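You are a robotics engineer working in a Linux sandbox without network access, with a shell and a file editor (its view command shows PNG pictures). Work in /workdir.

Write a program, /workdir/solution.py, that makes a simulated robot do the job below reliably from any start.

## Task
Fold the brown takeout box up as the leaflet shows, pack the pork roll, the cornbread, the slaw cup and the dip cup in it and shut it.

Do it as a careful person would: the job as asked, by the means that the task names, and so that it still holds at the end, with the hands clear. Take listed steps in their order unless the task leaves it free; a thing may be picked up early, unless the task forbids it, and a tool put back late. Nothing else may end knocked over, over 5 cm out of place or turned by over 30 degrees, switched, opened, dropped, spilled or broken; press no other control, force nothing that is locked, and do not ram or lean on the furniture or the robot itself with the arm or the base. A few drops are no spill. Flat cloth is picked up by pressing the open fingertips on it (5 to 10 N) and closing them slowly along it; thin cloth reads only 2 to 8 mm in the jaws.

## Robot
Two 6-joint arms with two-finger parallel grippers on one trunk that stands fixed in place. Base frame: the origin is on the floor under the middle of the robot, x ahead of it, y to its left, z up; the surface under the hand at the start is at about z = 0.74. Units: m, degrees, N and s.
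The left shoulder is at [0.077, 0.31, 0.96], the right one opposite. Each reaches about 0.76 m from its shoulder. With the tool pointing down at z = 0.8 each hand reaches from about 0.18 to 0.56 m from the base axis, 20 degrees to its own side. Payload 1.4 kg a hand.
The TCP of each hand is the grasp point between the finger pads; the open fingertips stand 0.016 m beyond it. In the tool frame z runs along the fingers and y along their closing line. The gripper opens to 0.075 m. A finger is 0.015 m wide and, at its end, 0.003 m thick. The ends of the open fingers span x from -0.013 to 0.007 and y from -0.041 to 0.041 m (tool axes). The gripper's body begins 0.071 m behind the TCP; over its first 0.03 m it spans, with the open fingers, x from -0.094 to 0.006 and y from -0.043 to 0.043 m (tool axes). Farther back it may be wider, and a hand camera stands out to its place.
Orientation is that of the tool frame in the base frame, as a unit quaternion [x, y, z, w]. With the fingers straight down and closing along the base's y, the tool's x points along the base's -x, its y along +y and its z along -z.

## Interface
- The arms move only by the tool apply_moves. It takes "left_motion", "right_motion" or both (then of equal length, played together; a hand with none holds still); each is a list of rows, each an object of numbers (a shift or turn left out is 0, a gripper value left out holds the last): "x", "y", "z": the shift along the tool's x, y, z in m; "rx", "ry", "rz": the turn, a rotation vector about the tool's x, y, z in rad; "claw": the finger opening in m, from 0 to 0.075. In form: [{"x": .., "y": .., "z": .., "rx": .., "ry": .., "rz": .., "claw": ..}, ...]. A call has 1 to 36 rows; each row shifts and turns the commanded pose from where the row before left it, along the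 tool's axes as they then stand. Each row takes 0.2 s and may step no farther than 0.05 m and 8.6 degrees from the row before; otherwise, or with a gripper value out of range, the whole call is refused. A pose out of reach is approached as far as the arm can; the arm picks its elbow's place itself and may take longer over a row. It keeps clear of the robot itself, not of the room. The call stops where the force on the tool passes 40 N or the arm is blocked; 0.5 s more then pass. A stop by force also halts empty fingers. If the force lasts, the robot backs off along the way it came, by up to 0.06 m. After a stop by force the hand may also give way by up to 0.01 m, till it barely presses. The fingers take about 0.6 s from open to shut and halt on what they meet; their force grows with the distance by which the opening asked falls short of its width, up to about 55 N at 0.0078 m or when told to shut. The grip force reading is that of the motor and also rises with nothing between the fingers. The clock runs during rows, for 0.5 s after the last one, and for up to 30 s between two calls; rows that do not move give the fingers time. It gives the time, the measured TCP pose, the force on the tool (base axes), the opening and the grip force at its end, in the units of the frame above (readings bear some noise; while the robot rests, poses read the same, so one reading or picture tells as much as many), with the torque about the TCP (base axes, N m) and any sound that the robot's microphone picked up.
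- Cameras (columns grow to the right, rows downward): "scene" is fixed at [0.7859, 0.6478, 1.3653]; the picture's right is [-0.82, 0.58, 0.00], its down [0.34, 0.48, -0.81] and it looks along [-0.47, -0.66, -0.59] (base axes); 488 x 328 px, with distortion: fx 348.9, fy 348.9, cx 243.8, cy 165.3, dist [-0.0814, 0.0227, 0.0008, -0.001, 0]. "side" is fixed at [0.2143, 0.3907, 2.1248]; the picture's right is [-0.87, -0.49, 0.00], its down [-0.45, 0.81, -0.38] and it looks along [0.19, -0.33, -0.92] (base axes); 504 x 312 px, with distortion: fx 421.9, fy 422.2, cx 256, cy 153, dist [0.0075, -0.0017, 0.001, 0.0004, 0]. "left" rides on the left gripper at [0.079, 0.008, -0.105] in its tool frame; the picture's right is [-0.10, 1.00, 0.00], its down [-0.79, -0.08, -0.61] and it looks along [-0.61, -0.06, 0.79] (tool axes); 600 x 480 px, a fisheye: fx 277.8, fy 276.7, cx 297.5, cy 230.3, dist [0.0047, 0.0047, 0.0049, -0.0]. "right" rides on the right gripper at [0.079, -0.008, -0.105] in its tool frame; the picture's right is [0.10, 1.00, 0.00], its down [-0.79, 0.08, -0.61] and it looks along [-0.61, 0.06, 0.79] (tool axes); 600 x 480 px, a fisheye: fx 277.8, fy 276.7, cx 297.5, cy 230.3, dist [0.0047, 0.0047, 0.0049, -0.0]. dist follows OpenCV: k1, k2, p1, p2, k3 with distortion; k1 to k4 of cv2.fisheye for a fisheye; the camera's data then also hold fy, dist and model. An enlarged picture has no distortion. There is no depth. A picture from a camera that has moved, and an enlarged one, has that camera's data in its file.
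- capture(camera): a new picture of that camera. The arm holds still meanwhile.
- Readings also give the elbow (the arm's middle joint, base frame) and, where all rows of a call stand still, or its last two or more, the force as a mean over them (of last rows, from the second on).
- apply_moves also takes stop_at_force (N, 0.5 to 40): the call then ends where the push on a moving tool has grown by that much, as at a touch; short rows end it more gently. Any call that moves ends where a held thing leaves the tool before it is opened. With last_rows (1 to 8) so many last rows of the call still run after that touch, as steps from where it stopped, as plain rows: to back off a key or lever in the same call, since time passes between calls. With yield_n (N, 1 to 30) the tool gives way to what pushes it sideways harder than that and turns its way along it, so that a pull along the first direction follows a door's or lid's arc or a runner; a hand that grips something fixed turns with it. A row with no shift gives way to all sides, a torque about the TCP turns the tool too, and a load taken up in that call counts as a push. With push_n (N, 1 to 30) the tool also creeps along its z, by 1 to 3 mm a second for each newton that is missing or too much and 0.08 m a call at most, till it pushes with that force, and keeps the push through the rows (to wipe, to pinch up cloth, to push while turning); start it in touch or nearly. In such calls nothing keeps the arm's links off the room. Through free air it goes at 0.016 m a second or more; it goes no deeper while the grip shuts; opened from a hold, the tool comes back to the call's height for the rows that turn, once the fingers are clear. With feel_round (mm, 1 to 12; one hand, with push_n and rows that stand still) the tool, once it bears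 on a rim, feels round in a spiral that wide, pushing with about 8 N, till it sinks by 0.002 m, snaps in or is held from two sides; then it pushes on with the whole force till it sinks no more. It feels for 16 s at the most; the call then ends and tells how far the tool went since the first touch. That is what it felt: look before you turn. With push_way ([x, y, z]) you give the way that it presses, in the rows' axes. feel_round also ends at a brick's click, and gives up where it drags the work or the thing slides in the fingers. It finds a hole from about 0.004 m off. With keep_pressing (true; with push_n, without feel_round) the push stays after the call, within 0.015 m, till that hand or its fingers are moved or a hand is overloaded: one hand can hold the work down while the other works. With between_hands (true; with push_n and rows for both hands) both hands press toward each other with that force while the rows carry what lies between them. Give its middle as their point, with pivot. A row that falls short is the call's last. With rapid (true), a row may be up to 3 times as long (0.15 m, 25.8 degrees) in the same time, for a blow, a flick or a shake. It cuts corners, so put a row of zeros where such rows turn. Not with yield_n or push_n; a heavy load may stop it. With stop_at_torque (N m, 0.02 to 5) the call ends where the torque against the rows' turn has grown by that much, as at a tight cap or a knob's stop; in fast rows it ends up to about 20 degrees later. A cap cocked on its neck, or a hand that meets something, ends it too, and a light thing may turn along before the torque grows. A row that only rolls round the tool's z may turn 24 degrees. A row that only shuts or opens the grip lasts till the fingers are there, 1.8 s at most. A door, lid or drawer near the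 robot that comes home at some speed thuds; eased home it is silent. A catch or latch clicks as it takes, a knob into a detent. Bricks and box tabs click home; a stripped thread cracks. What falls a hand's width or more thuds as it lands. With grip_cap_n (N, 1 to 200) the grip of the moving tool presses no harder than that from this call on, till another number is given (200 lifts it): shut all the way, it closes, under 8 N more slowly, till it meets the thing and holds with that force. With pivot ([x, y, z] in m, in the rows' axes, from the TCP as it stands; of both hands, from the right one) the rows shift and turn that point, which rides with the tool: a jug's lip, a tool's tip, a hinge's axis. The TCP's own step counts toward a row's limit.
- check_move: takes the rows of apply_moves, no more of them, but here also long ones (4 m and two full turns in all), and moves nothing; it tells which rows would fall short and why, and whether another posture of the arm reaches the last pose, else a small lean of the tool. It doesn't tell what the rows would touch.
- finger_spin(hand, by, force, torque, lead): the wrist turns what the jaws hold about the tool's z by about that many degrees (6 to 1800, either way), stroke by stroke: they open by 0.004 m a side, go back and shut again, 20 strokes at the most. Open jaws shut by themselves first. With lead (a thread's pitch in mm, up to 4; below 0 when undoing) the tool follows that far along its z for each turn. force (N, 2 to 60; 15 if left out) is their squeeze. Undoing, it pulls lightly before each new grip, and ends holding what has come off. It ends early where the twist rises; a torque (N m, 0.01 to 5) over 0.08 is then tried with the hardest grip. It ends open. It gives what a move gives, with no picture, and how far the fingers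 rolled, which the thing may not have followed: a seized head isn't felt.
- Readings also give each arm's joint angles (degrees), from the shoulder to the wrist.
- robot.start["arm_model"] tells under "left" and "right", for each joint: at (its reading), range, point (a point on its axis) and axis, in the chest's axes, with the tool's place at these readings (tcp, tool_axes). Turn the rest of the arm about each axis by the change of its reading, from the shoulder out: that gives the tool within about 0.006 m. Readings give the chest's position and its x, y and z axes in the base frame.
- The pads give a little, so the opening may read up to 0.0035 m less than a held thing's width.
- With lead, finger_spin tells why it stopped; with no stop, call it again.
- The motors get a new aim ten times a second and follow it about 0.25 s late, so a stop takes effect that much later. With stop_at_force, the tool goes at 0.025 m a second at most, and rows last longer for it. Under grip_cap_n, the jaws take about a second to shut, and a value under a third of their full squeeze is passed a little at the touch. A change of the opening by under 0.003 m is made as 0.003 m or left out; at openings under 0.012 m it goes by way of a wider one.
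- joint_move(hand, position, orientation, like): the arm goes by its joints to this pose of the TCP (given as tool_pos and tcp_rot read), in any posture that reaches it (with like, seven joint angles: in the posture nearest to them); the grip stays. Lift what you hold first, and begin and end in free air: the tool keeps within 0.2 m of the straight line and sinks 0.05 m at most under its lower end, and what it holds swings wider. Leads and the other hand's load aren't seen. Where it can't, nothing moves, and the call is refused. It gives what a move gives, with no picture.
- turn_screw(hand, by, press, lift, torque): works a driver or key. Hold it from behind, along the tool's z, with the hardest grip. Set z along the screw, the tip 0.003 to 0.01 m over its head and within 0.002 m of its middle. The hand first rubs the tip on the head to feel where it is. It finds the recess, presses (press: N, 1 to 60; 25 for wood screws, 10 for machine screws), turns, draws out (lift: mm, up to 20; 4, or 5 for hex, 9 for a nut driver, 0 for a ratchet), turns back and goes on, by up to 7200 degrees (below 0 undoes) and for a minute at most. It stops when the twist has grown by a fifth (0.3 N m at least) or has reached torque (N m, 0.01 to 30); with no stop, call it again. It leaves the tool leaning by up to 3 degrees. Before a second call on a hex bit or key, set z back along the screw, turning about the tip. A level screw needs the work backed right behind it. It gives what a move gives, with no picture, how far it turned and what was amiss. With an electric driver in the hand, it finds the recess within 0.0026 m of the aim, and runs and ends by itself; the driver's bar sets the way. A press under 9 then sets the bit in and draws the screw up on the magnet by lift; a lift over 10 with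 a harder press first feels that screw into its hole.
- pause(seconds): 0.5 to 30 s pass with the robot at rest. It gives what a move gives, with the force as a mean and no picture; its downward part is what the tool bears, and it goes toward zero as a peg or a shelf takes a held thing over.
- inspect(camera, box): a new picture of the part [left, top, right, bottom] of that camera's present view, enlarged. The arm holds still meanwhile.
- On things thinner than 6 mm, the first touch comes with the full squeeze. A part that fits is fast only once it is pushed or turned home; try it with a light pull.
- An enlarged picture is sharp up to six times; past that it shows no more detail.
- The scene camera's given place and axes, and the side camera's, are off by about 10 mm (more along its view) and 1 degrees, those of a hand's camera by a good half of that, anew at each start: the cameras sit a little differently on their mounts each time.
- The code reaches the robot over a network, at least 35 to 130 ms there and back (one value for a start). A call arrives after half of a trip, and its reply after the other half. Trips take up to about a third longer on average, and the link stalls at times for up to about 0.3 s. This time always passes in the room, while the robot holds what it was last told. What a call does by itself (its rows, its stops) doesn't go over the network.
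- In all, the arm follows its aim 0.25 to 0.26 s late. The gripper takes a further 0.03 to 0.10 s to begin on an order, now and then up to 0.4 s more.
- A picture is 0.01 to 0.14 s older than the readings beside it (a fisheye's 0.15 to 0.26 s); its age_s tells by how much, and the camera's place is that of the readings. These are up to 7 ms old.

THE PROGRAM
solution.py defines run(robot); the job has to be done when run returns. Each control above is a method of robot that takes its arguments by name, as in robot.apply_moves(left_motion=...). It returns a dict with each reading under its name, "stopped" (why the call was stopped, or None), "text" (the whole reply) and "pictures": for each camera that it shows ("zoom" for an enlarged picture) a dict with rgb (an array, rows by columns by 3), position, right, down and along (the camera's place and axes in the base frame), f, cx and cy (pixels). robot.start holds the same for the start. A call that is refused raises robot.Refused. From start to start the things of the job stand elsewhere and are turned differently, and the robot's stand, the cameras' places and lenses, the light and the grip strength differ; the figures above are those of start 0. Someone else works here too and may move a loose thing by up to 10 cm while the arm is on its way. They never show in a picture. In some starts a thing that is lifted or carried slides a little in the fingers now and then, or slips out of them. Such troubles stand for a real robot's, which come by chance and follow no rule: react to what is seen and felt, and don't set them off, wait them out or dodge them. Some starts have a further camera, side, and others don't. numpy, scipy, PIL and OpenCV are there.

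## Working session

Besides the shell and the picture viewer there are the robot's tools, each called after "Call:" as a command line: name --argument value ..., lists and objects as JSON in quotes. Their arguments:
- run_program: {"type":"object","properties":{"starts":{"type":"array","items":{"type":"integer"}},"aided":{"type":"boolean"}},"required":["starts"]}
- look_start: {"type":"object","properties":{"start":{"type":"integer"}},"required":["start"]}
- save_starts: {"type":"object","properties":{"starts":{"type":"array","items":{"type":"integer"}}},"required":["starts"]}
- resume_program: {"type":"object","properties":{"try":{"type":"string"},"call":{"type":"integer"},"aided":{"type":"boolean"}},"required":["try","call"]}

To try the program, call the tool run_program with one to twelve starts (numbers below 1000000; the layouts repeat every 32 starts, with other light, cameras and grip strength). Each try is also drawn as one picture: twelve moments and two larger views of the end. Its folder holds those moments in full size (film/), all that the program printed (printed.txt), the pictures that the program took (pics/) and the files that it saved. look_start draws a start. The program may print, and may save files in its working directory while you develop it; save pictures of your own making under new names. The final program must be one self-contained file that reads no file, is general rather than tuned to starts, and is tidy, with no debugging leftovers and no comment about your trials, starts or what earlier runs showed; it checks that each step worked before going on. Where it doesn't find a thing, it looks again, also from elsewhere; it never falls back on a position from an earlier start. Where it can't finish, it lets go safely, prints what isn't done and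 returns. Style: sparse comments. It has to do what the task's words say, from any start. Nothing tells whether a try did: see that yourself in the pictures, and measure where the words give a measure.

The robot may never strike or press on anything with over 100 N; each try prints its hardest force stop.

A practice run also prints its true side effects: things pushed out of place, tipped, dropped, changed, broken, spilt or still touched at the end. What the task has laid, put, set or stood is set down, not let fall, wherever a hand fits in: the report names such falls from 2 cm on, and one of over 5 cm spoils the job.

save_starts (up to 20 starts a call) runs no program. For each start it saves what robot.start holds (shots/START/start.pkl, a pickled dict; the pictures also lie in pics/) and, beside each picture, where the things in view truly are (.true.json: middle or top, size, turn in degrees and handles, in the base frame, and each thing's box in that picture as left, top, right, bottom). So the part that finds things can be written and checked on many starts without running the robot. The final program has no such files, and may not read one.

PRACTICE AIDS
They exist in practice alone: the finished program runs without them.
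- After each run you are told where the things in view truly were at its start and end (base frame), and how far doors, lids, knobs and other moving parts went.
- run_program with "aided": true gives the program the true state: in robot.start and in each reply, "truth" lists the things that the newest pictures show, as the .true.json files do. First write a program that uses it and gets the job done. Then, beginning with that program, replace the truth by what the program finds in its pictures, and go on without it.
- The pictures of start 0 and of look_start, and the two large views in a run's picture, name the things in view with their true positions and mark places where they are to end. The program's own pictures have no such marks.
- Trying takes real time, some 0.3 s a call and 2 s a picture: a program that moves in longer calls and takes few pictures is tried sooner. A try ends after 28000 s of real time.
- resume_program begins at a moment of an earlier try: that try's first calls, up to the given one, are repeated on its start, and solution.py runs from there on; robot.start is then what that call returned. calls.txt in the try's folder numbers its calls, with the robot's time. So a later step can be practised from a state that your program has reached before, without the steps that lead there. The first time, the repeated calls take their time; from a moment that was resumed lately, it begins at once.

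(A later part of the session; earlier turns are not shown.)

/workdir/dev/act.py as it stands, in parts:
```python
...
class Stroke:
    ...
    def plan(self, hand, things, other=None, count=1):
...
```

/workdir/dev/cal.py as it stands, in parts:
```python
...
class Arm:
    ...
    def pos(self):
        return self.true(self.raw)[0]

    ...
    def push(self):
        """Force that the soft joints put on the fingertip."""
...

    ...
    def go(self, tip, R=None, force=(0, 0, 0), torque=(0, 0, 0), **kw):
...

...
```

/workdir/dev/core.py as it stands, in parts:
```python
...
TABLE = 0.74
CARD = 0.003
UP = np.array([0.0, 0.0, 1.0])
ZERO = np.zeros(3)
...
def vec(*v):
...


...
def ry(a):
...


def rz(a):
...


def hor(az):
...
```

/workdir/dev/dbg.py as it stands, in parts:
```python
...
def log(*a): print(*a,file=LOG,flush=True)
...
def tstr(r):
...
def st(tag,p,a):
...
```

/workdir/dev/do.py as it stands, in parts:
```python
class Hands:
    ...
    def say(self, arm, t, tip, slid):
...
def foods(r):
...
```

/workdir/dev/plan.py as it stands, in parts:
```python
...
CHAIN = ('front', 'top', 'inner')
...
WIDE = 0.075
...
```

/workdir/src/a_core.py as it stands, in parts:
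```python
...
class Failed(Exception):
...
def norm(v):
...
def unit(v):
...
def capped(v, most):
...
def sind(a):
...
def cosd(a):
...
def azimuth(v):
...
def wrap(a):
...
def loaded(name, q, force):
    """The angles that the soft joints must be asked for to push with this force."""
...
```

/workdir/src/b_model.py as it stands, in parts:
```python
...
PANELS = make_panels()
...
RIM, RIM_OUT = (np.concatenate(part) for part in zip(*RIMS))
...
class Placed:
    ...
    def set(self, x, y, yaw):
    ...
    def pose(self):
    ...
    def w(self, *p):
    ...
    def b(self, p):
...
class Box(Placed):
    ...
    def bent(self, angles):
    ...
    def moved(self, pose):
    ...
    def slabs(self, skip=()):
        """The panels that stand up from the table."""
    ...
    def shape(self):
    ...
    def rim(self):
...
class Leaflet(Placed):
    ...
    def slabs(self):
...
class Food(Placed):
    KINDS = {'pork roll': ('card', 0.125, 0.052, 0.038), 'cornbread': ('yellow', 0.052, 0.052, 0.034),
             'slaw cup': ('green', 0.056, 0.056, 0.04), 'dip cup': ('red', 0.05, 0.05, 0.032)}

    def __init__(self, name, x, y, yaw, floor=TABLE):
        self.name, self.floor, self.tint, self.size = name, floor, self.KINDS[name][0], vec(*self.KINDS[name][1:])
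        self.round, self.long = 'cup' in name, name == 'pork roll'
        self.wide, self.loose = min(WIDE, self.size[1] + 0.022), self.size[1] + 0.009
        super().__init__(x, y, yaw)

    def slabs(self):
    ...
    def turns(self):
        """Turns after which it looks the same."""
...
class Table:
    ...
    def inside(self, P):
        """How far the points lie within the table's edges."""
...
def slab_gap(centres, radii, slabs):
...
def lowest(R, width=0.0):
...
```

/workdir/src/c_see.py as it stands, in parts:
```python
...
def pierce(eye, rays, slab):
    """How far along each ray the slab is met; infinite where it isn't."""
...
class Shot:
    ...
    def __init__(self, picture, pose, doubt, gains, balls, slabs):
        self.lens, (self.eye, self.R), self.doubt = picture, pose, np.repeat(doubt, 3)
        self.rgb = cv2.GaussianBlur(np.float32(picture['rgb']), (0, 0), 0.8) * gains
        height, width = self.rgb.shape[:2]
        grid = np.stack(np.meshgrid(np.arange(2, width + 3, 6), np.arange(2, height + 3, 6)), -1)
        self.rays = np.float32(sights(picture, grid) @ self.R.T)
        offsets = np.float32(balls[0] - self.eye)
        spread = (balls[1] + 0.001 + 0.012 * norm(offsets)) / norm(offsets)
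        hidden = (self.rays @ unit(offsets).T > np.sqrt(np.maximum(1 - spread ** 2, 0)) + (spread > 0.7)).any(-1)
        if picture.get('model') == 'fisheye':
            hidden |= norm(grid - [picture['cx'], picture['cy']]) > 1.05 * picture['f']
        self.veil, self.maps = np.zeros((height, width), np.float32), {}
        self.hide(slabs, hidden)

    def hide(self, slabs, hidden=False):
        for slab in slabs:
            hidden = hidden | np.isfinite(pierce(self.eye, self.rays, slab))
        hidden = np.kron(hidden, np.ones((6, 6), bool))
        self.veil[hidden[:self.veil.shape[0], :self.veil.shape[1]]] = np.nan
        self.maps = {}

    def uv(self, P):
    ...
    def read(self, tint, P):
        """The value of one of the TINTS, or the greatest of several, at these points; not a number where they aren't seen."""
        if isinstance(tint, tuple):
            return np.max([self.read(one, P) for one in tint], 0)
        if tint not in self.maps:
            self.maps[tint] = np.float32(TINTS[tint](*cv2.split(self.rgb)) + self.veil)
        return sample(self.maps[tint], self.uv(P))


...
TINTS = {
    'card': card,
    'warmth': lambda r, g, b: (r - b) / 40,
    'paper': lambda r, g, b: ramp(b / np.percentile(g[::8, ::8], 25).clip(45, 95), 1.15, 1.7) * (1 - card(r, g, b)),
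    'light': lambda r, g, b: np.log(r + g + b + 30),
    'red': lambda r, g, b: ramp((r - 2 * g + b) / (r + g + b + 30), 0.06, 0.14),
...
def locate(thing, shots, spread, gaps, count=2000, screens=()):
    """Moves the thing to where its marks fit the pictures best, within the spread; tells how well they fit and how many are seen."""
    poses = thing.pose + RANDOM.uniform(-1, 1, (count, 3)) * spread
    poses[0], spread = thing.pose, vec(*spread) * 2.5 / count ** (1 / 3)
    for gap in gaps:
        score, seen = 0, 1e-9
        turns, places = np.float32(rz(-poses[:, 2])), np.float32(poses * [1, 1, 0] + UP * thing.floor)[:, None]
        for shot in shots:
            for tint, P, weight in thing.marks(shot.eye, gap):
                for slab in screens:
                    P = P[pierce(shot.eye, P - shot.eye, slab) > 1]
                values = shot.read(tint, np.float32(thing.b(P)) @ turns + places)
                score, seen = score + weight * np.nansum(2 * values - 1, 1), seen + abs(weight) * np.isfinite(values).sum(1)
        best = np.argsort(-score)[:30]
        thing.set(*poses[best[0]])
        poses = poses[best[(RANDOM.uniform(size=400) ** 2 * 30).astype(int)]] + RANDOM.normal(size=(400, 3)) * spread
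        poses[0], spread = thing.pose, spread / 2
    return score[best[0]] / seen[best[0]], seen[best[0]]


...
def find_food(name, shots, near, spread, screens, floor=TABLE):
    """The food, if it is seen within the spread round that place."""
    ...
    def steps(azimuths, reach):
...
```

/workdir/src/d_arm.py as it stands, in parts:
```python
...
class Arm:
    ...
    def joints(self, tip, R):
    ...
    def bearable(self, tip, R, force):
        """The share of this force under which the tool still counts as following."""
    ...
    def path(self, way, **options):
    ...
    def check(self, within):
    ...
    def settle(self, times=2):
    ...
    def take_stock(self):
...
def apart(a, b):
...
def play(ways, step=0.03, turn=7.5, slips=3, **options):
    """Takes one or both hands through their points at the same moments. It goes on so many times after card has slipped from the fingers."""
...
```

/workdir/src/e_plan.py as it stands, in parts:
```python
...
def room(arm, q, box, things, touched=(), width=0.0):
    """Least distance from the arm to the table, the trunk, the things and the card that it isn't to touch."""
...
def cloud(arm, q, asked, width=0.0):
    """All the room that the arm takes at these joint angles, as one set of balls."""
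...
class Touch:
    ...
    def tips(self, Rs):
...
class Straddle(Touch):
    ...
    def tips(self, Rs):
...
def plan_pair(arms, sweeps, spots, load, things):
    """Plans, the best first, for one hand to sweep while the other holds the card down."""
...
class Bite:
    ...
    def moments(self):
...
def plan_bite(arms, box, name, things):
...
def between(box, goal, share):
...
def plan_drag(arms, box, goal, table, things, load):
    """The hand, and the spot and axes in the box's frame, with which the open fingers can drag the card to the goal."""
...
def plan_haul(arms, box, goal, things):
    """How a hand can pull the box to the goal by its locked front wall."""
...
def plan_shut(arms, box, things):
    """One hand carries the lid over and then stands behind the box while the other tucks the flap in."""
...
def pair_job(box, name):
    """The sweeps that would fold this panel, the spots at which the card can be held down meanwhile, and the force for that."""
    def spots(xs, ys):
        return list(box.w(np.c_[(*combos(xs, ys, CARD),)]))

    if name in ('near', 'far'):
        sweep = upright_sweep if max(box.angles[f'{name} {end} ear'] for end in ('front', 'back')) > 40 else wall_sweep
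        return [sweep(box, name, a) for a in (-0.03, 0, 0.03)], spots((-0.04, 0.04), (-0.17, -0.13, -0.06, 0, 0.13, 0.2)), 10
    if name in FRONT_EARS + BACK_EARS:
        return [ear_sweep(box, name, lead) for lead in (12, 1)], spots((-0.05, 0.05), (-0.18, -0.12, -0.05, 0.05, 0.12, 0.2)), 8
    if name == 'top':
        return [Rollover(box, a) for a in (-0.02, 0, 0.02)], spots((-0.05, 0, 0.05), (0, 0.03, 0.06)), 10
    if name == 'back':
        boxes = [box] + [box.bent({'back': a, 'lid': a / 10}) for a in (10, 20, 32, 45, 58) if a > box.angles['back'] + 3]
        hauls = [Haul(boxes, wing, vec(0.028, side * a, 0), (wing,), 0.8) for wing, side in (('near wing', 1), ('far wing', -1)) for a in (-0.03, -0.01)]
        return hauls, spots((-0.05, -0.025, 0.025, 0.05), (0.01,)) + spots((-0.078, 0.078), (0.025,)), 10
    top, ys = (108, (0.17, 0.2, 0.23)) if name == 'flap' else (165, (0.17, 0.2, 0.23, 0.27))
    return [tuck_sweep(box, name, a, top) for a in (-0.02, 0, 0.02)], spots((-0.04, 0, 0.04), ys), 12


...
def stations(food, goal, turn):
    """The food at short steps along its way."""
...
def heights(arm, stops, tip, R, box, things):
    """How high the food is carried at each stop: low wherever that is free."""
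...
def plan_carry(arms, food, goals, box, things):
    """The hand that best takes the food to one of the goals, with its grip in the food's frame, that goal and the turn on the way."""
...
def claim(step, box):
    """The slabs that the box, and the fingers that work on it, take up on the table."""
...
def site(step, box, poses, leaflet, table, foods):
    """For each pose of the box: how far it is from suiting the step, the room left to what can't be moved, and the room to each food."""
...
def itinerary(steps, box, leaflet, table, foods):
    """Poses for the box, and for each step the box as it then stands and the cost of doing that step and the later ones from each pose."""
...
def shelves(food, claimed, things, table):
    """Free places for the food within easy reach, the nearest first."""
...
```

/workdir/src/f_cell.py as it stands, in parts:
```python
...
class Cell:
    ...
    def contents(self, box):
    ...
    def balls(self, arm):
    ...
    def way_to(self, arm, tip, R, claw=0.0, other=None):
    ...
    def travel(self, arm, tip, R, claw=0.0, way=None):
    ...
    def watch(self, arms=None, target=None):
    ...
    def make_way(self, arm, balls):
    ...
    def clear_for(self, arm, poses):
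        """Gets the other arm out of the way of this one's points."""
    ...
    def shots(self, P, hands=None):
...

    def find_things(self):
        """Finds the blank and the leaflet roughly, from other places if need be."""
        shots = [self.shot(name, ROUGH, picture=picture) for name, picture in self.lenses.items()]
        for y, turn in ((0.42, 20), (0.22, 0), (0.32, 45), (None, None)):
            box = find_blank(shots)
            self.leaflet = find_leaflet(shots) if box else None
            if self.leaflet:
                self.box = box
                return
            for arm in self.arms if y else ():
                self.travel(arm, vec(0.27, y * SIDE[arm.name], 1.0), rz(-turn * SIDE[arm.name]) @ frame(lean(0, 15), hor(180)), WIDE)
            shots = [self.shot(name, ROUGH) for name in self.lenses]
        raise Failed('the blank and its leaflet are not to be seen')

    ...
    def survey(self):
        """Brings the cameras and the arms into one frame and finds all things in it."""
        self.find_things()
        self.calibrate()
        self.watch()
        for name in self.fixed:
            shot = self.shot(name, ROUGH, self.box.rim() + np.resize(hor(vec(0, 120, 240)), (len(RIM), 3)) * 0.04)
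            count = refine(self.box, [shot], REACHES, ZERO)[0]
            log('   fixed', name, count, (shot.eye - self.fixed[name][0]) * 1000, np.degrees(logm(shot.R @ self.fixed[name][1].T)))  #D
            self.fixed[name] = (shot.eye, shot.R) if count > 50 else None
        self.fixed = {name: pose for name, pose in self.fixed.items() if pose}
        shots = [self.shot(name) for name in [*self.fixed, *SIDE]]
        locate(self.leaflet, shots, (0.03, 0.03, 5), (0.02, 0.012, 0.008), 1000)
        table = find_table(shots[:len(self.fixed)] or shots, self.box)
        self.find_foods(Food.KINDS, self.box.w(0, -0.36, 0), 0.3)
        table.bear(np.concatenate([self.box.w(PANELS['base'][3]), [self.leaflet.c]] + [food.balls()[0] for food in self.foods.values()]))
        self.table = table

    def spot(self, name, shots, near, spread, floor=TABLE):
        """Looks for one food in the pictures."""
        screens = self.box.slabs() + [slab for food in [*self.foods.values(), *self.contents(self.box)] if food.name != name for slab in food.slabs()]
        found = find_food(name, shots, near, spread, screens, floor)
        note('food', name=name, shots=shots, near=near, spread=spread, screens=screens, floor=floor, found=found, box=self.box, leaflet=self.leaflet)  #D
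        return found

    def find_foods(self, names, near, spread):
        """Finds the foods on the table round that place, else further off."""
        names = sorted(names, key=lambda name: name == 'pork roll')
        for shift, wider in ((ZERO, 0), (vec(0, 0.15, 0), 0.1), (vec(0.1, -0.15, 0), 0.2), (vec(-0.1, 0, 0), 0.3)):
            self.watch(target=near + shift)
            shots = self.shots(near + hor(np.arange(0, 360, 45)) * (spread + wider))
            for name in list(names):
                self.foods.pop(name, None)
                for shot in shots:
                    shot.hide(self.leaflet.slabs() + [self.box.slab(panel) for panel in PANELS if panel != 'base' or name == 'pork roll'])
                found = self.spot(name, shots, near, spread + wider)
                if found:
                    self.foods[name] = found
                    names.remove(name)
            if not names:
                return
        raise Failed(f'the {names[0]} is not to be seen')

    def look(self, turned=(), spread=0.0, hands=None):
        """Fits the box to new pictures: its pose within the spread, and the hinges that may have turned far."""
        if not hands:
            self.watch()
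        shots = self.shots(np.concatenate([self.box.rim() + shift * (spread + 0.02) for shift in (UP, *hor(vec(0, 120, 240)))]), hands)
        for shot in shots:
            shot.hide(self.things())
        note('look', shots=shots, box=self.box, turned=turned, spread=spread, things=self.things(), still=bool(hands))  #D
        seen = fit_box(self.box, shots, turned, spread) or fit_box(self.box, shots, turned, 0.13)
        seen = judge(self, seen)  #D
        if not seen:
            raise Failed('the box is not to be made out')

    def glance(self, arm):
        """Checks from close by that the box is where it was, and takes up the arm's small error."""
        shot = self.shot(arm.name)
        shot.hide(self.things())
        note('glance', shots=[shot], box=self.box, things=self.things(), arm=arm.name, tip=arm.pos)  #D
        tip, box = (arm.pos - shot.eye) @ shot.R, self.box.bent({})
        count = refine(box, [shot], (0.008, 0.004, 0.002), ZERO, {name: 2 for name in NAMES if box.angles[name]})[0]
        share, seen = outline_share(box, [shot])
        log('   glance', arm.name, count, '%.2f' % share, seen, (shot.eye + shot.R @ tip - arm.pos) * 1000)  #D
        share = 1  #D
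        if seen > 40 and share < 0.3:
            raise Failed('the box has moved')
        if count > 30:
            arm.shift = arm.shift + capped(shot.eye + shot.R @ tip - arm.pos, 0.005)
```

```bash
cd /workdir; python3 - <<'E'
def sub(f,a,b):
    s=open(f).read(); assert s.count(a)==1,(f,s.count(a),a); open(f,'w').write(s.replace(a,b))
sub('src/c_see.py','''        self.veil, self.maps = np.zeros((height, width), np.float32), {}
        self.hide(slabs, hidden)

    def hide(self, slabs, hidden=False):
        for slab in slabs:
            hidden = hidden | np.isfinite(pierce(self.eye, self.rays, slab))
        hidden = np.kron(hidden, np.ones((6, 6), bool))
        self.veil[hidden[:self.veil.shape[0], :self.veil.shape[1]]] = np.nan
        self.maps = {}
''','''        self.hidden, self.maps = hidden | self.covered(slabs), {}
        self.args = picture.get('call'), pose, doubt, gains, balls  #D

    def covered(self, slabs):
        return np.any([np.isfinite(pierce(self.eye, self.rays, slab)) for slab in slabs], 0)

    def without(self, slabs=()):
        """A copy in which these slabs count as hidden, too."""
        shot = copy.copy(self)
        shot.hidden, shot.maps = self.hidden | self.covered(slabs), {}
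        return shot
''')
sub('src/c_see.py','''            self.maps[tint] = np.float32(TINTS[tint](*cv2.split(self.rgb)) + self.veil)
''','''            veil = self.hidden.repeat(6, 0).repeat(6, 1)[:self.rgb.shape[0], :self.rgb.shape[1]]
            self.maps[tint] = np.float32(np.where(veil, np.nan, TINTS[tint](*cv2.split(self.rgb))))
''')
f='src/f_cell.py'
sub(f,'''        screens = self.box.slabs() + [slab for food in [*self.foods.values(), *self.contents(self.box)] if food.name != name for slab in food.slabs()]
        found = find_food(name, shots, near, spread, screens, floor)
        note('food', name=name, shots=shots, near=near, spread=spread, screens=screens, floor=floor, found=found, box=self.box, leaflet=self.leaflet)  #D
        return found
''','''        others = [slab for food in [*self.foods.values(), *self.contents(self.box)] if food.name != name for slab in food.slabs()]
        others += self.leaflet.slabs() + (self.box.shape() if name == 'pork roll' and floor == TABLE else [])
        found = find_food(name, [shot.without(others) for shot in shots], near, spread, self.box.slabs(), floor)
        note('food', name=name, shots=shots, near=near, spread=spread, others=others, floor=floor, found=found, box=self.box, leaflet=self.leaflet)  #D
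        found = judge_food(self, name, found, near, spread, floor)  #D
        return found
''')
sub(f,'''                for shot in shots:
                    shot.hide(self.leaflet.slabs() + [self.box.slab(panel) for panel in PANELS if panel != 'base' or name == 'pork roll'])
''','')
sub(f,'''        shots = self.shots(np.concatenate([self.box.rim() + shift * (spread + 0.02) for shift in (UP, *hor(vec(0, 120, 240)))]), hands)
        for shot in shots:
            shot.hide(self.things())
''','''        shots = [shot.without(self.things()) for shot in self.shots(self.around(spread + 0.02), hands)]
''')
sub(f,'''        shot = self.shot(arm.name)
        shot.hide(self.things())
''','''        shot = self.shot(arm.name).without(self.things())
''')
sub(f,"self.box.rim() + np.resize(hor(vec(0, 120, 240)), (len(RIM), 3)) * 0.04)","self.around(0.04))")
sub(f,'''    def find_things(self):''','''    def around(self, margin):
        return np.concatenate([self.box.rim() + way * margin for way in (UP, *hor(vec(0, 90, 180, 270)))])

    def find_things(self):''')
E
cat > src/g_hands.py <<'E'


class Pin:
    """Shut fingers that hold the card down and meet the other hand's push."""

    def __init__(self, arm, tip, R, load):
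        arm.path([Point(tip - UP * 0.002, R, rows=2), Point(tip, R, -UP * 4), Point(tip, R, -UP * load)], step=0.02)
        log('   pin', arm.name, (arm.pos - tip) * 1000)  #D
        arm.check(0.015)
        self.arm, self.load, self.anchor, self.counter = arm, load, arm.pos, ZERO

    @property
    def slid(self):
        return (self.arm.pos - self.anchor) * [1, 1, 0]

    def against(self, way):
        self.counter = capped(self.counter - self.slid * 40, 1.5)
        return [Point(*self.arm.goal, capped(self.counter - point.force * [1, 1, 0], 0.45 * self.load) - UP * self.load) for point in way]

    def lift(self):
        tip, R = self.arm.goal[0] + self.slid, self.arm.goal[1]
        self.arm.path([Point(tip, R, -UP * 3), Point(tip + UP * 0.008, R), Point(tip - R[:, 2] * 0.04, R)], step=0.02)


def braced(arm, pin, way, **options):
    """Moves one hand while the other meets its push; tells how far the held card has slid."""
    play({arm: way} | ({pin.arm: pin.against(way)} if pin else {}), step=0.02, **options)
    if pin and norm(pin.slid) > 0.025:
        raise Failed('the card has slid away')
    return pin.slid if pin else ZERO


def pose_of(touch, R):
    return touch.tips(touch.turn @ R), touch.turn @ R


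def withdraw(arm, claw=None, rows=0):
    tip, R = arm.goal
    arm.path([Point(tip, R, claw=claw, rows=rows)] * bool(rows) + [Point(tip - R[:, 2] * 0.05, R)], grip_cap_n=200)


SQUEEZE = {'pork roll': 4.5, 'cornbread': 4, 'slaw cup': 6, 'dip cup': 6}
WEIGHT = {'pork roll': 2, 'cornbread': 0.6, 'slaw cup': 0.8, 'dip cup': 0.5}


class Hands(Cell):
    """The things that the hands can do."""

    def pair_plans(self, box, name, but=()):
        sweeps, spots, load = pair_job(box, name)
        spots = [spot for spot in spots if self.table.inside(spot) > 0.02]
        arms = self.arms[::-1] if name in ('near', 'top') + FRONT_EARS else self.arms
        return plan_pair(arms, sweeps, spots, load, self.things(but, box)), load

    def enter(self, option, way=None):
        """Brings the hand to just before its first touch."""
        arm, first = option.arm, option.sweep.touches[0]
        tip, R = pose_of(first, option.R)
        self.travel(arm, option.entry, R, first.width, way)
        self.glance(arm)
        arm.go(tip + first.away * 0.012)
        arm.settle()
        arm.check(0.008)

    def pair(self, name):
        """Holds the card down with one hand and brings the other to the panel."""
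        plans, load = self.pair_plans(self.box, name)
        for merit, option, spot, grip in [plan for plan in plans[:6] if plan.merit > 0.15]:
            arm, first = option.arm, option.sweep.touches[0]
            q = arm.other.joints(spot, grip)
            pinning = cloud(arm.other, q, [q, loaded(arm.other.name, q, -UP * load)])
            try:
                self.make_way(arm, pinning)
                ways = self.way_to(arm.other, spot - grip[:, 2] * 0.04, grip), self.way_to(arm, option.entry, first.turn @ option.R, first.width, pinning)
            except Failed:
                log('   no way')  #D
                continue
            log(' pair %.2f' % merit, name, arm.name, 'z', option.R[:, 2] @ self.box.R, 'x', option.R[:, 0] @ self.box.R, 'pin', self.box.b(spot)[:2] * 1000, grip[:, 2] @ self.box.R)  #D
            self.travel(arm.other, None, None, way=ways[0])
            arm.other.go(spot + UP * 0.006)
            arm.other.settle()
            pin = Pin(arm.other, spot, grip, load)
            self.enter(option, ways[1])
            return arm, pin, option
        raise Failed(f'the hands can\'t get at the {name} panel together')

    def part(self, arm, pin):
        self.watch([arm])
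        pin.lift()

    def stroke(self, arm, pin, R, touches):
        """Follows the touches, and pushes harder where the panel lags; tells the poses that it went through."""
        poses, first = [pose_of(touch, R) for touch in touches], touches[0]
        slid = drift = found = ZERO
        if first.thrust:
            tip, axes = poses[0]
            slid = braced(arm, pin, [Point(tip - first.away * 0.004, axes, rows=3), Point(tip, axes, -first.away * first.thrust, rows=3)])
            found = first.away * np.clip((arm.pos - slid - tip) @ first.away, -0.008, 0.008)
            say(arm, first, tip + slid, slid)  #D
        extra = 0.0
        for (tip, axes), touch in zip(poses[1:], touches[1:]):
            for _ in range(4 if touch.thrust > 1 or touch is touches[-1] or touch.name.endswith(('wing', 'flap')) else 1):
                slid = braced(arm, pin, [Point(tip + slid + found + drift, axes, touch.force - touch.away * extra, claw=touch.width, rows=2)], grip_cap_n=30)
                say(arm, touch, tip + slid + found, slid)  #D
                error = tip + slid + found - arm.pos
                lag = -error @ touch.away
                drift, extra = np.clip(drift + 0.7 * error, -0.025, 0.025), np.clip(extra + 200 * lag, 0, 6)
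                if lag > (0.015 if touch.name == 'lid' else 0.03):
                    raise Failed(f'the {touch.name} panel is stuck')
                if lag < 0.0025:
                    break
        return [Point(tip + slid + found, axes) for tip, axes in poses]

    def crease(self, arm, pin, touch, R):
        """Bears on a folded wall till it has sunk far enough to stay upright afterwards."""
        hinge, M = self.box.bent({touch.name: 0}).hinge(touch.name)

        def polar():
            out, along, up = (arm.pos - hinge) @ M
            return 0.044 - np.hypot(out, up), np.degrees(np.arctan2(up, out)), along

        along, sunk, pull, first = polar()[2], 0.0, 0.0, None
        for step in range(11):
            short, _, now = polar()
            pull += 80 * short
            axes = M @ ry(-142 - sunk)
            force = axes[:, 2] * norm(touch.force) * min(1, 0.35 * (step + 1))
            force = force * arm.bearable(arm.pos, R, force) + axes[:, 0] * np.clip(pull + 200 * short, -4, 5)
            braced(arm, pin, [Point(arm.pos + M[:, 1] * (along - now), R, force, rows=3)])
            if step >= 2:
                first = first or polar()[1]
                sunk = max(0, polar()[1] - first)
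            log('   crease short %.1f a %.1f sunk %.1f' % (polar()[0] * 1000, polar()[1], sunk), force @ axes, tstr(touch.name))  #D
            if sunk > 13:
                break

    def fold(self, name):
        arm, pin, option = self.pair(name)
        touches = [touch for touch in option.sweep.touches if norm(touch.force) < 8]
        way = self.stroke(arm, pin, option.R, touches)
        if len(touches) < len(option.sweep.touches):
            self.crease(arm, pin, option.sweep.touches[-1], option.R)
        else:
            self.robot.pause(seconds=2)
        log('   held', tstr())  #D
        rest = STEPS[name].rest
        braced(arm, pin, [point for point, touch in zip(way, touches) if touch.box.angles[name] > rest - 28][::-1])
        self.box.angles[name] = rest
        tip, R = arm.goal
        braced(arm, pin, [Point(tip - R[:, 2] * 0.05, R)])
        self.part(arm, pin)
        self.look([name])

    def lock_front(self):
        """Rolls the inner wall over, squeezes it against the front wall and pushes its tabs into their slots."""
        arm, pin, option = self.pair('top')
        sweep, R, before = option.sweep, option.R, arm.clicks
        tip = self.stroke(arm, pin, R, sweep.touches)[-1].tip + sweep.clamp.tips(R) - sweep.touches[-1].tips(R)
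        for width in (0.027, 0.021, 0.015, 0.009, 0.0):
            braced(arm, pin, [Point(tip, R, -UP * 2, claw=width, rows=3)], grip_cap_n=40)
            log('   clamp', arm.width * 1000, arm.squeeze, (arm.pos - tip) @ self.box.R * 1000, tstr())  #D
        tip = arm.pos
        for force, cap in ((8, 30), (14, 40), (18, 15), (18, 8)) if 0.005 < arm.width < 0.016 else ():
            arm.path([Point(tip, R, -UP * force * arm.bearable(tip, R, -UP * force), claw=0, rows=8)], grip_cap_n=cap)
            log('   push', force, cap, '%.2f' % arm.bearable(tip, R, -UP * force), arm.width * 1000, arm.squeeze, (arm.pos - tip) @ self.box.R * 1000, arm.clicks, tstr())  #D
        self.box.angles.update(LOCKED)
        tip = np.r_[tip[:2], arm.pos[2]]
        arm.path([Point(tip, R, -UP * 2, rows=2), Point(tip, R, claw=0.045, rows=5), Point(tip + UP * 0.07, R)], grip_cap_n=200)
        self.part(arm, pin)
        self.look(['front'])
        return arm.clicks - before

    def land(self, arm, bite, roll, share):
        high = bite.point(roll, WIDE, 0.02 + bite.length * sind(bite.box.angles[bite.name]))
        self.clear_for(arm, bite.moments())
        self.travel(arm, *high[:2], WIDE)
        self.glance(arm)
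        arm.path([bite.point(roll, WIDE, 0.007)])
        arm.settle()
        arm.path([bite.point(roll, WIDE, -0.001, rows=2), bite.point(roll, WIDE, 0, 9, 0, share, rows=2)])
        arm.check(0.012)

    def let_go(self, arm, bite, roll):
        bite.foot = bite.foot + 0.7 * bite.slip(arm, roll)
        way = bite.point(roll, arm.width, 0, 8), bite.point(roll, WIDE, 0, 5, claw=WIDE, rows=3), bite.point(roll * 0.7, WIDE, 0.008), bite.point(0, WIDE, 0.07)
        arm.path(way, grip_cap_n=200)

    def nip(self, arm, bite, level):
        """Takes the panel between its edge and the crease and rolls it up; tells by how much the hand should lean more next time."""
        angle, top = bite.box.angles[bite.name], bite.top
        roll, share = (level, 0.4) if angle < 7 else (min(2, level + angle / 8), 0)
        self.land(arm, bite, roll, share)
        st('press', bite, arm)  #D
        width = bite.length * cosd(angle) + 0.005
        bite.foot = bite.foot + bite.M[:, 0] * (bite.behind - 0.005)
        arm.path([bite.point(roll, width, 0, 9, 0, share, claw=width, rows=4)], grip_cap_n=200)
        st('close', bite, arm)  #D
        slip = bite.slip(arm, roll)
        if arm.squeeze < 2.5:
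            self.let_go(arm, bite, roll)
            return 0.9 if slip @ bite.M[:, 0] > 0.002 else -0.9
        bite.foot = bite.foot + 0.7 * slip
        way = [bite.point(roll, width, 0, 22, 1, share, rows=2), bite.point(roll + 0.5, width, 0, 22, 1, claw=width - 0.0035, rows=2)]
        way += [bite.point(r, width - 0.002, 0, 22 - r / 6, 1 - r / 20, 0, 0.2) for r in np.linspace(4, top, 7)]
        arm.path(way + [way[-1]._replace(rows=2)])
        st('top', bite, arm)  #D
        held = arm.squeeze > 1.5
        self.let_go(arm, bite, top)
        return 0 if held else -0.4

    def lift(self, name):
        """Nips a flat panel till it stands high enough for a finger to get under it."""
        level, arms, goal = -2.0, self.arms, STEPS[name].nip
        for attempt in range(8):
            if sum(self.box.angles[n] for n in (CHAIN[1:] if name == 'top' else [name])) >= goal * min(1, 1.4 - 0.1 * attempt):
                return
            merit, arm, bite = plan_bite(arms, self.box, name, self.things())
            if merit < 0.15:
                break
            log(' nip %.2f' % merit, name, arm.name, 'level %.1f' % level, 'top', bite.top, bite.stance[:, 2], bite.stance[:, 0])  #D
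            level, arms = level + self.nip(arm, bite, level), [arm]
            self.box.angles[name] = max(self.box.angles[name], 10)
            self.look([name], hands=arms)
        raise Failed(f'the {name} panel stays flat')

    def lift_lid(self):
        """Raises the lid by a wing, so that it stays off the table."""
        arm, pin, option = self.pair('back')
        way = [Point(*pose_of(touch, option.R), touch.box.hinge('lid')[1] @ vec(0.5, 0, 1), rows=2) for touch in option.sweep.touches]
        arm.go(way[0].tip)
        arm.grip(0, 8)
        log('   wing', arm.width * 1000, arm.squeeze)  #D
        for point in way[1:]:
            braced(arm, pin, [point])
            say(arm, option.sweep.touches[0], point.tip, pin.slid)  #D
        self.robot.pause(seconds=5)
        log('   held', tstr())  #D
        braced(arm, pin, [Point(*point[:2]) for point in way[-2:1:-1] or way[:1]])
        withdraw(arm, 0.03, 3)
        self.box.angles.update(back=18, lid=1)
        self.part(arm, pin)
        self.look(['back'])

    def shut(self):
        merit, arm, how = plan_shut(self.arms, self.box, self.things())
        if merit < 0.15:
            raise Failed('the hands can\'t get at the lid together')
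        (press, tuck, stop), other = how, arm.other
        log(' shut %.2f' % merit, arm.name, press.R[:, 2] @ self.box.R, (tuck.sweep.touches[0].turn @ tuck.R)[:, 2] @ self.box.R, stop.R[:, 2] @ self.box.R)  #D
        self.make_way(other, press.balls)
        self.enter(press)
        self.stroke(arm, None, press.R, press.sweep.touches)
        self.box.angles.update(back=90, lid=67)
        self.enter(tuck)
        first, caged, *touches = tuck.sweep.touches
        other.go(*pose_of(caged, tuck.R))
        other.settle(1)
        arm.path([Point(arm.pos + first.away * 0.015, press.R), Point(arm.pos + first.away * 0.02 - press.R[:, 2] * 0.03, press.R)])
        log('   caged', tstr())  #D
        self.box.angles.update(back=86, lid=71)
        foot = stop.sweep.touches[0]
        tip = foot.tips(stop.R) - foot.away * 0.001
        self.travel(arm, stop.entry, stop.R)
        for point, times in (tip + foot.away * 0.011 + UP * 0.004, 2), (tip + UP * 0.003, 1):
            arm.go(point)
            arm.settle(times)
        pin, drift = Pin(arm, tip, stop.R, 8), ZERO
        for touch in touches:
            tip, R = pose_of(touch, tuck.R)
            for _ in range(4):
                slid = braced(other, pin, [Point(tip + drift, R, touch.force, claw=touch.width, rows=2)])
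                say(other, touch, tip, slid)  #D
                error = tip - other.pos
                drift = np.clip(drift + 0.7 * error, -0.025, 0.025)
                if error @ touch.inward < 0.002 and abs(error @ touch.away) < 0.003:
                    break
        self.robot.pause(seconds=5)
        other.path([Point(other.pos + UP * z, R, rows=2) for z in (0.004, 0.012, 0.03, 0.06)])
        self.box.angles.update(back=89, lid=92, flap=86)
        self.part(other, pin)
        self.watch()
        self.robot.pause(seconds=8)
        self.look(['back', 'lid'])

    def drag(self, arm, spot, stance, goal, load):
        """Slides the card with the open fingers pressed on it."""
        box = self.box
        ends = [(b.w(spot) + UP * lowest(b.R @ stance), b.R @ stance, -UP * load) for b in (box, between(box, goal, 0.5), goal)]
        tip, R, _ = ends[0]
        self.clear_for(arm, ends)
        self.travel(arm, tip + UP * 0.05, R, WIDE)
        self.glance(arm)
        arm.go(tip + UP * 0.006)
        arm.settle()
        arm.path([Point(tip - UP * 0.002, R, rows=2), Point(tip, R, -UP * load, rows=2)])
        arm.check(0.015)
        held, extra = (box.b(arm.pos), box.R.T @ arm.pose(arm.q)[1]), ZERO
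        for _ in range(5):
            shift, turn = goal.w(spot) - box.w(spot), wrap(goal.yaw - box.yaw)
            log('   left', shift * 1000, '%.1f' % turn, tstr())  #D
            if norm(shift) < 0.005 and abs(turn) < 2:
                break
            force, torque = (unit(shift) * 0.5 * min(1, norm(shift) / 0.01) - UP) * load + extra, UP * np.clip(turn / 20, -0.2, 0.2)
            stops = [between(box, goal, share) for share in np.linspace(0, 1, 2 + int(norm(shift) / 0.03 + abs(turn) / 8))]
            arm.path([Point(b.w(spot) + UP * lowest(R), b.R @ stance, force, torque) for b in stops], step=0.02, turn=5)
            yaw = azimuth((arm.pose(arm.q)[1] @ held[1].T)[:, 0])
            box.set(*(arm.pos - rz(yaw) @ held[0])[:2], yaw)
            extra = np.clip(extra + (goal.w(spot) - box.w(spot)) * 100, -3, 3)
        tip, R = box.w(spot) + UP * lowest(R), box.R @ stance
        arm.path([Point(tip, R, -UP * load, rows=2), Point(tip, R, -UP * 2), Point(tip + UP * 0.01, R), Point(tip + UP * 0.05, R)], step=0.02)

    def haul(self, option):
        """Pulls the box along by its front wall."""
        arm, touches = option.arm, option.sweep.touches
        self.make_way(arm.other, option.balls)
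        self.enter(option)
        arm.go(touches[0].P)
        arm.grip(0, 20)
        log('   wall', arm.width * 1000, arm.squeeze)  #D
        if 0.005 < arm.width < 0.018:
            arm.path([Point(*pose_of(touch, option.R)) for touch in touches[1:]], step=0.02, turn=5)
            arm.settle(3)
            self.box.set(*(touches[-1].box.c + arm.pos - touches[-1].P)[:2], touches[-1].box.yaw)
            log('   left', (arm.pos - touches[-1].P) * 1000, tstr())  #D
        arm.bias, arm.goal = np.zeros(6), (arm.pos, arm.goal[1])
        withdraw(arm, 0.025, 3)

    def hover(self, name, goals):
        """Brings the open hand over the food as its camera shows it; tells how to carry it from there."""
        for _ in range(4):
            food = self.foods[name]
            merit, arm, how = plan_carry(self.arms, food, goals, self.box, self.things([name]))
            if not arm:
                break
            tip, R, goal, turn = how
            log(' carry %.2f' % merit, name, arm.name, tip * 1000, R[:, 2], goal.pose * [1000, 1000, 1], '%.0f' % turn)  #D
            self.clear_for(arm, [(at.w(tip) + UP * z, at.R @ R, ZERO) for at in stations(food, goal, turn)[::2] for z in (0, HIGH)])
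            self.travel(arm, food.w(tip) + UP * 0.065, food.R @ R, food.wide)
            arm.go(food.w(tip) + UP * 0.045)
            arm.settle()
            found = self.spot(name, [self.shot(arm.name)], food.c, 0.03)
            if not found:
                self.find_foods([name], food.c, 0.14)
                continue
            period = food.turns()[1]
            change = 0 if food.round else (found.yaw - food.yaw + period / 2) % period - period / 2
            self.foods[name] = Food(name, *found.c[:2], food.yaw + change)
            log('   seen', (found.c - food.c) * 1000, '%.1f' % change)  #D
            if norm(found.c - food.c) < 0.008 and abs(change) < 8:
                return arm, tip, R, goal, turn - change
        raise Failed(f'the hands can\'t get at the {name}')

    def set_down(self, arm, food, tip, R):
        """Lowers the held food onto that place and leaves it there."""
        end = food.w(tip)
        arm.go(end + UP * 0.006, food.R @ R, step=0.02)
        arm.settle(1)
        arm.go(end - UP * 0.003, step=0.005)
        log('   down', arm.width * 1000, (arm.pos - end) * 1000, fstr(food.name))  #D
        arm.burden = ZERO
        arm.path([Point(end, food.R @ R, claw=min(food.wide, max(food.loose, arm.width + 0.009)), rows=4)], grip_cap_n=200)
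        arm.go(end + UP * HIGH, step=0.02)

    def carry(self, name, goals):
        """Takes the food to one of the goals; tells where it was set down."""
        arm, tip, R, goal, turn = self.hover(name, goals)
        food = self.foods[name]
        stops, goal = stations(food, goal, turn), Food(name, *goal.c[:2], food.yaw + turn, goal.floor)
        way = [Point(at.w(tip) + UP * z, at.R @ R) for at, z in zip(stops, heights(arm, stops, tip, R, self.box, self.things([name])))]
        arm.go(food.w(tip) + UP * 0.03, food.R @ R)
        arm.go(food.w(tip), step=0.015)
        arm.settle(1)
        arm.check(0.008)
        arm.path([Point(*arm.goal, claw=0, rows=4)], grip_cap_n=SQUEEZE[name])
        width, arm.burden = arm.width, UP * WEIGHT[name]
        log('   shut', arm.width * 1000, arm.squeeze, (arm.pos - food.w(tip)) * 1000, fstr(name))  #D
        try:
            for leg in way[:1], way[1:]:
                if not max(0.6 * food.size[1], width - 0.008) < arm.width < food.size[1] + 0.012:
                    raise Failed(f'the {name} is not in the hand')
                arm.path(leg, slips=0)
                log('   leg', arm.width * 1000, arm.squeeze, (arm.pos - arm.goal[0]) * 1000, fstr(name))  #D
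            arm.settle()
            if arm.width < width - 0.008:
                raise Failed(f'the {name} has slipped from the hand')
        except Failed:
            arm.take_stock()
            if arm.width > 0.6 * food.size[1]:
                arm.path(way[np.argmin([apart(arm.goal, point) for point in way])::-1])
                self.set_down(arm, food, tip, R)
            self.foods[name] = stops[np.argmin([apart(arm.goal, point) for point in way])]
            raise
        if goal.floor > TABLE:
            self.glance(arm)
        self.set_down(arm, goal, tip, R)
        self.foods[name] = goal
        return arm
E
cat > src/h_job.py <<'E'


STAGES = ('near', 'far') + FRONT_EARS + BACK_EARS, ('top',), ('pack',), ('far wing', 'near wing', 'flap'), ('back',), ('shut',)
GOOD, TRIES = 0.55, 6


def alike(a, b):
    return (norm(a[..., :2] - b[:2]) < 0.035) & (np.abs(wrap(a[..., 2] - b[2])) < 10)


class Job(Hands):
    def __init__(self, robot):
        super().__init__(robot)
        self.tries, self.shunned = dict.fromkeys(STEPS, 0), {step: [] for step in STEPS}
        self.stage, self.clicks, self.locked = 0, 0, False

    def done(self, step):
        angles = self.box.angles
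        if step == 'pack':
            return not self.foods
        if step == 'shut':
            return angles['back'] > 80 and angles['back'] + angles['lid'] > 172
        if step == 'top':
            return self.locked and (self.clicks >= 2 or self.tries[step] >= 3)
        return angles[step] >= STEPS[step].enough - 1.5 * max(0, self.tries[step] - 1)

    def left(self):
        now = [step for stage in STAGES[self.stage:self.stage + 1] for step in stage if not self.done(step)]
        return now + [step for stage in STAGES[self.stage + 1:] for step in stage]

    def merit(self, step, box, but=()):
        """How well the hands could do the step with the box there."""
        if step == 'pack':
            return 1.5 - site(step, box, box.pose[None], self.leaflet, self.table, [])[0][0]
        if step == 'shut':
            return plan_shut(self.arms, box, self.things(but, box)).merit
        nipping = 1
        if box.angles[step] < STEPS[step].nip:
            nipping, box = plan_bite(self.arms, box, step, self.things(but, box)).merit + 0.15, box.bent({step: STEPS[step].nip + 4})
        return nipping if nipping < 0.3 else min(nipping, max([plan.merit for plan in self.pair_plans(box, step, but)[0]], default=-1))

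    def in_the_way(self, slabs, room=ROOMY):
        return [name for name, food in self.foods.items() if slab_gap(*food.balls(), slabs) < room]

    def sweeps_over(self, step, box, goal):
        return claim(step, goal) + [slab for share in (0.2, 0.4, 0.6, 0.8) for slab in between(box, goal, share).shape() if norm(goal.c - box.c) > 0.01]

    def suits(self, step, least):
        """Whether the step can be done with the box where it is."""
        gap = site(step, self.box, self.box.pose[None], self.leaflet, self.table, [])[1][0]
        shunned = any(alike(self.box.pose, pose) for pose in self.shunned[step])
        return gap > 0 and not shunned and not self.in_the_way(claim(step, self.box), 0.012) and self.merit(step, self.box) > least

    def choose(self, steps):
        """Where the box should stand for the first step, and all the room that it will need till it is packed."""
        step, best = steps[0], (-np.inf, 0)
        poses, boxes, costs = itinerary(steps, self.box, self.leaflet, self.table, list(self.foods.values()))
        cost = costs[0] + 3 * np.any([alike(poses, pose) for pose in self.shunned[step]], 0)
        for _ in range(8):
            k = np.argmin(cost)
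            goal = self.box.moved(poses[k])
            best = max(best, (self.merit(step, goal, self.in_the_way(self.sweeps_over(step, self.box, goal))), k))
            log('  try', step, poses[k] * [1000, 1000, 1], 'cost %.2f merit %.2f' % (cost[k], best[0]))  #D
            if best[0] > GOOD + 0.05:
                break
            cost[alike(poses, poses[k])] += 2
        if best[0] < 0.25:
            raise Failed(f'there is no place for the step "{step}"')
        k, last, claimed = best[1], self.box, []
        for step, box, cost in list(zip(steps, boxes, costs))[:steps.index('pack') + 1 if 'pack' in steps else 0]:
            k = np.argmin(cost) if claimed and cost[k] > cost.min() + MOVE else k
            claimed.append(self.sweeps_over(step, box.moved(last.pose), box.moved(poses[k])))
            last = box.moved(poses[k])
        return self.box.moved(poses[best[1]]), claimed

    def shelve(self, name, claimed):
        """Moves a food to a free place within easy reach: if possible, one that the box won't need later either."""
        for count in range(len(claimed), 0, -1):
            goals = shelves(self.foods[name], self.box.shape() + sum(claimed[:count], []), self.things([name]), self.table)
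            if goals and plan_carry(self.arms, self.foods[name], goals, self.box, self.things([name])).arm:
                self.carry(name, goals)
                return
        raise Failed(f'there is no room for the {name}')

    def move_box(self, goal):
        for _ in range(4):
            if norm(goal.c - self.box.c) < 0.012 and abs(wrap(goal.yaw - self.box.yaw)) < 4:
                return
            for share in (1, 0.6, 0.35):
                stop, things = between(self.box, goal, share), self.things(self.packed)
                merit, arm, how = plan_haul(self.arms, self.box, stop, things) if self.locked else plan_drag(self.arms, self.box, stop, self.table, things, 10)
                if merit > 0.45:
                    break
            log(' move %.2f' % merit, arm and arm.name, share, self.box.pose * [1000, 1000, 1], goal.pose * [1000, 1000, 1])  #D
            if merit < 0.1:
                raise Failed('the hands can\'t move the box')
            if self.locked:
                self.haul(how)
            else:
                self.drag(arm, *how, stop, 10)
            self.look(spread=0.03)

    def arrange(self, step):
        """Clears foods away and moves the box till the step can be done."""
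        for least in (GOOD, 0.4, 0.25):
            if self.suits(step, least):
                return
            goal, claimed = self.choose(self.left())
            for name in self.in_the_way(claimed[0]) if claimed else ():
                self.shelve(name, claimed)
            self.move_box(goal)

    def places(self, name):
        """Where the food goes in the box: the pork roll along the back, the rest in a row before it."""
        taken = {other: x for other, (x, *_) in self.packed.items()}
        if name == 'pork roll':
            spots = [(0, 0.053)]
        elif name == 'dip cup':
            spots = [((taken['cornbread'] + taken['slaw cup']) / 2, -0.034)]
        else:
            spots = [(x, -0.034) for x in (-0.057, 0.057) if x * taken.get('cornbread', 0) <= 0]
        return [Food(name, *self.box.w(x, y, 0)[:2], self.box.yaw, TABLE + CARD) for x, y in spots]

    def pack(self):
        for name in [name for name in Food.KINDS if name in self.foods]:
            if plan_carry(self.arms, self.foods[name], self.places(name), self.box, self.things([name])).merit < 0.3:
                self.shelve(name, [[]])
            arm = self.carry(name, self.places(name))
            self.find_packed(name, [arm])

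    def find_packed(self, name, hands=None):
        """Looks for the food in the box; tells whether it is there."""
        found = self.spot(name, self.shots(self.box.w(PANELS['base'][3]) * 1, hands), self.box.c, 0.1, TABLE + CARD)
        if found and (np.abs(self.box.b(found.c)[:2]) < 0.075).all():
            self.packed[name] = *self.box.b(found.c)[:2], found.yaw - self.box.yaw
            del self.foods[name]
            log('   packed', name, vec(*self.packed[name]) * [1000, 1000, 1])  #D
        elif hands:
            raise Failed(f'the {name} is not to be seen in the box')
        return name in self.packed

    def do(self, step):
        self.focus = vec(0, 0.2 if self.stage in (3, 4) else 0, 0.02)
        self.arrange(step)
        if step in PANELS:
            self.lift(step)
        if step == 'top':
            self.clicks += self.lock_front()
            self.locked = self.box.angles['front'] > 80
        else:
            {'pack': self.pack, 'back': self.lift_lid, 'shut': self.shut}.get(step, lambda: self.fold(step))()

    def free_hands(self):
        """Takes the load off both hands and draws them back from whatever they touch."""
        for arm in self.arms:
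            arm.bias, arm.burden = np.zeros(6), ZERO
            arm.take_stock()
        for arm in sorted(self.arms, key=lambda a: -a.pos[2]):
            if arm.pos[2] < TABLE + 0.06 or room(arm, arm.q, self.box, self.things(), (), arm.width) < 0.025:
                try:
                    withdraw(arm, min(WIDE, arm.width + 0.02) if arm.width > 0.0015 else None, 4)
                except Failed:
                    continue

    def recover(self, step):
        self.free_hands()
        self.look({'top': CHAIN[:2], 'shut': ['back', 'lid'], 'pack': []}.get(step, [step]), 0.04)
        for name, food in list(self.foods.items()):
            if not (self.locked and self.find_packed(name)) and not self.spot(name, self.shots(food.c + hor(vec(0, 120, 240)) * 0.15), food.c, 0.01):
                self.find_foods([name], food.c, 0.16)

    def work(self):
        while self.stage < len(STAGES):
            step = next((step for step in STAGES[self.stage] if not self.done(step)), None)
            if not step:
                self.stage += 1
                continue
            checkpoint(self, step)  #D
            self.tries[step] += 1
            if self.tries[step] > TRIES:
                raise Failed(f'the step "{step}" does not succeed')
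            if self.tries[step] > 2:
                self.shunned[step].append(self.box.pose)
            try:
                self.do(step)
            except Failed as reason:
                print(f'Trouble at the step "{step}": {reason}')
                self.recover(step)


def run(robot):
    job = Job(robot)
    try:
        job.survey()
        job.work()
    except (Failed, robot.Refused) as reason:
        print(f'Stopped: {reason}. Not done: {", ".join(job.left())}.')
        job.free_hands()
E
```

```text
(no output)
```

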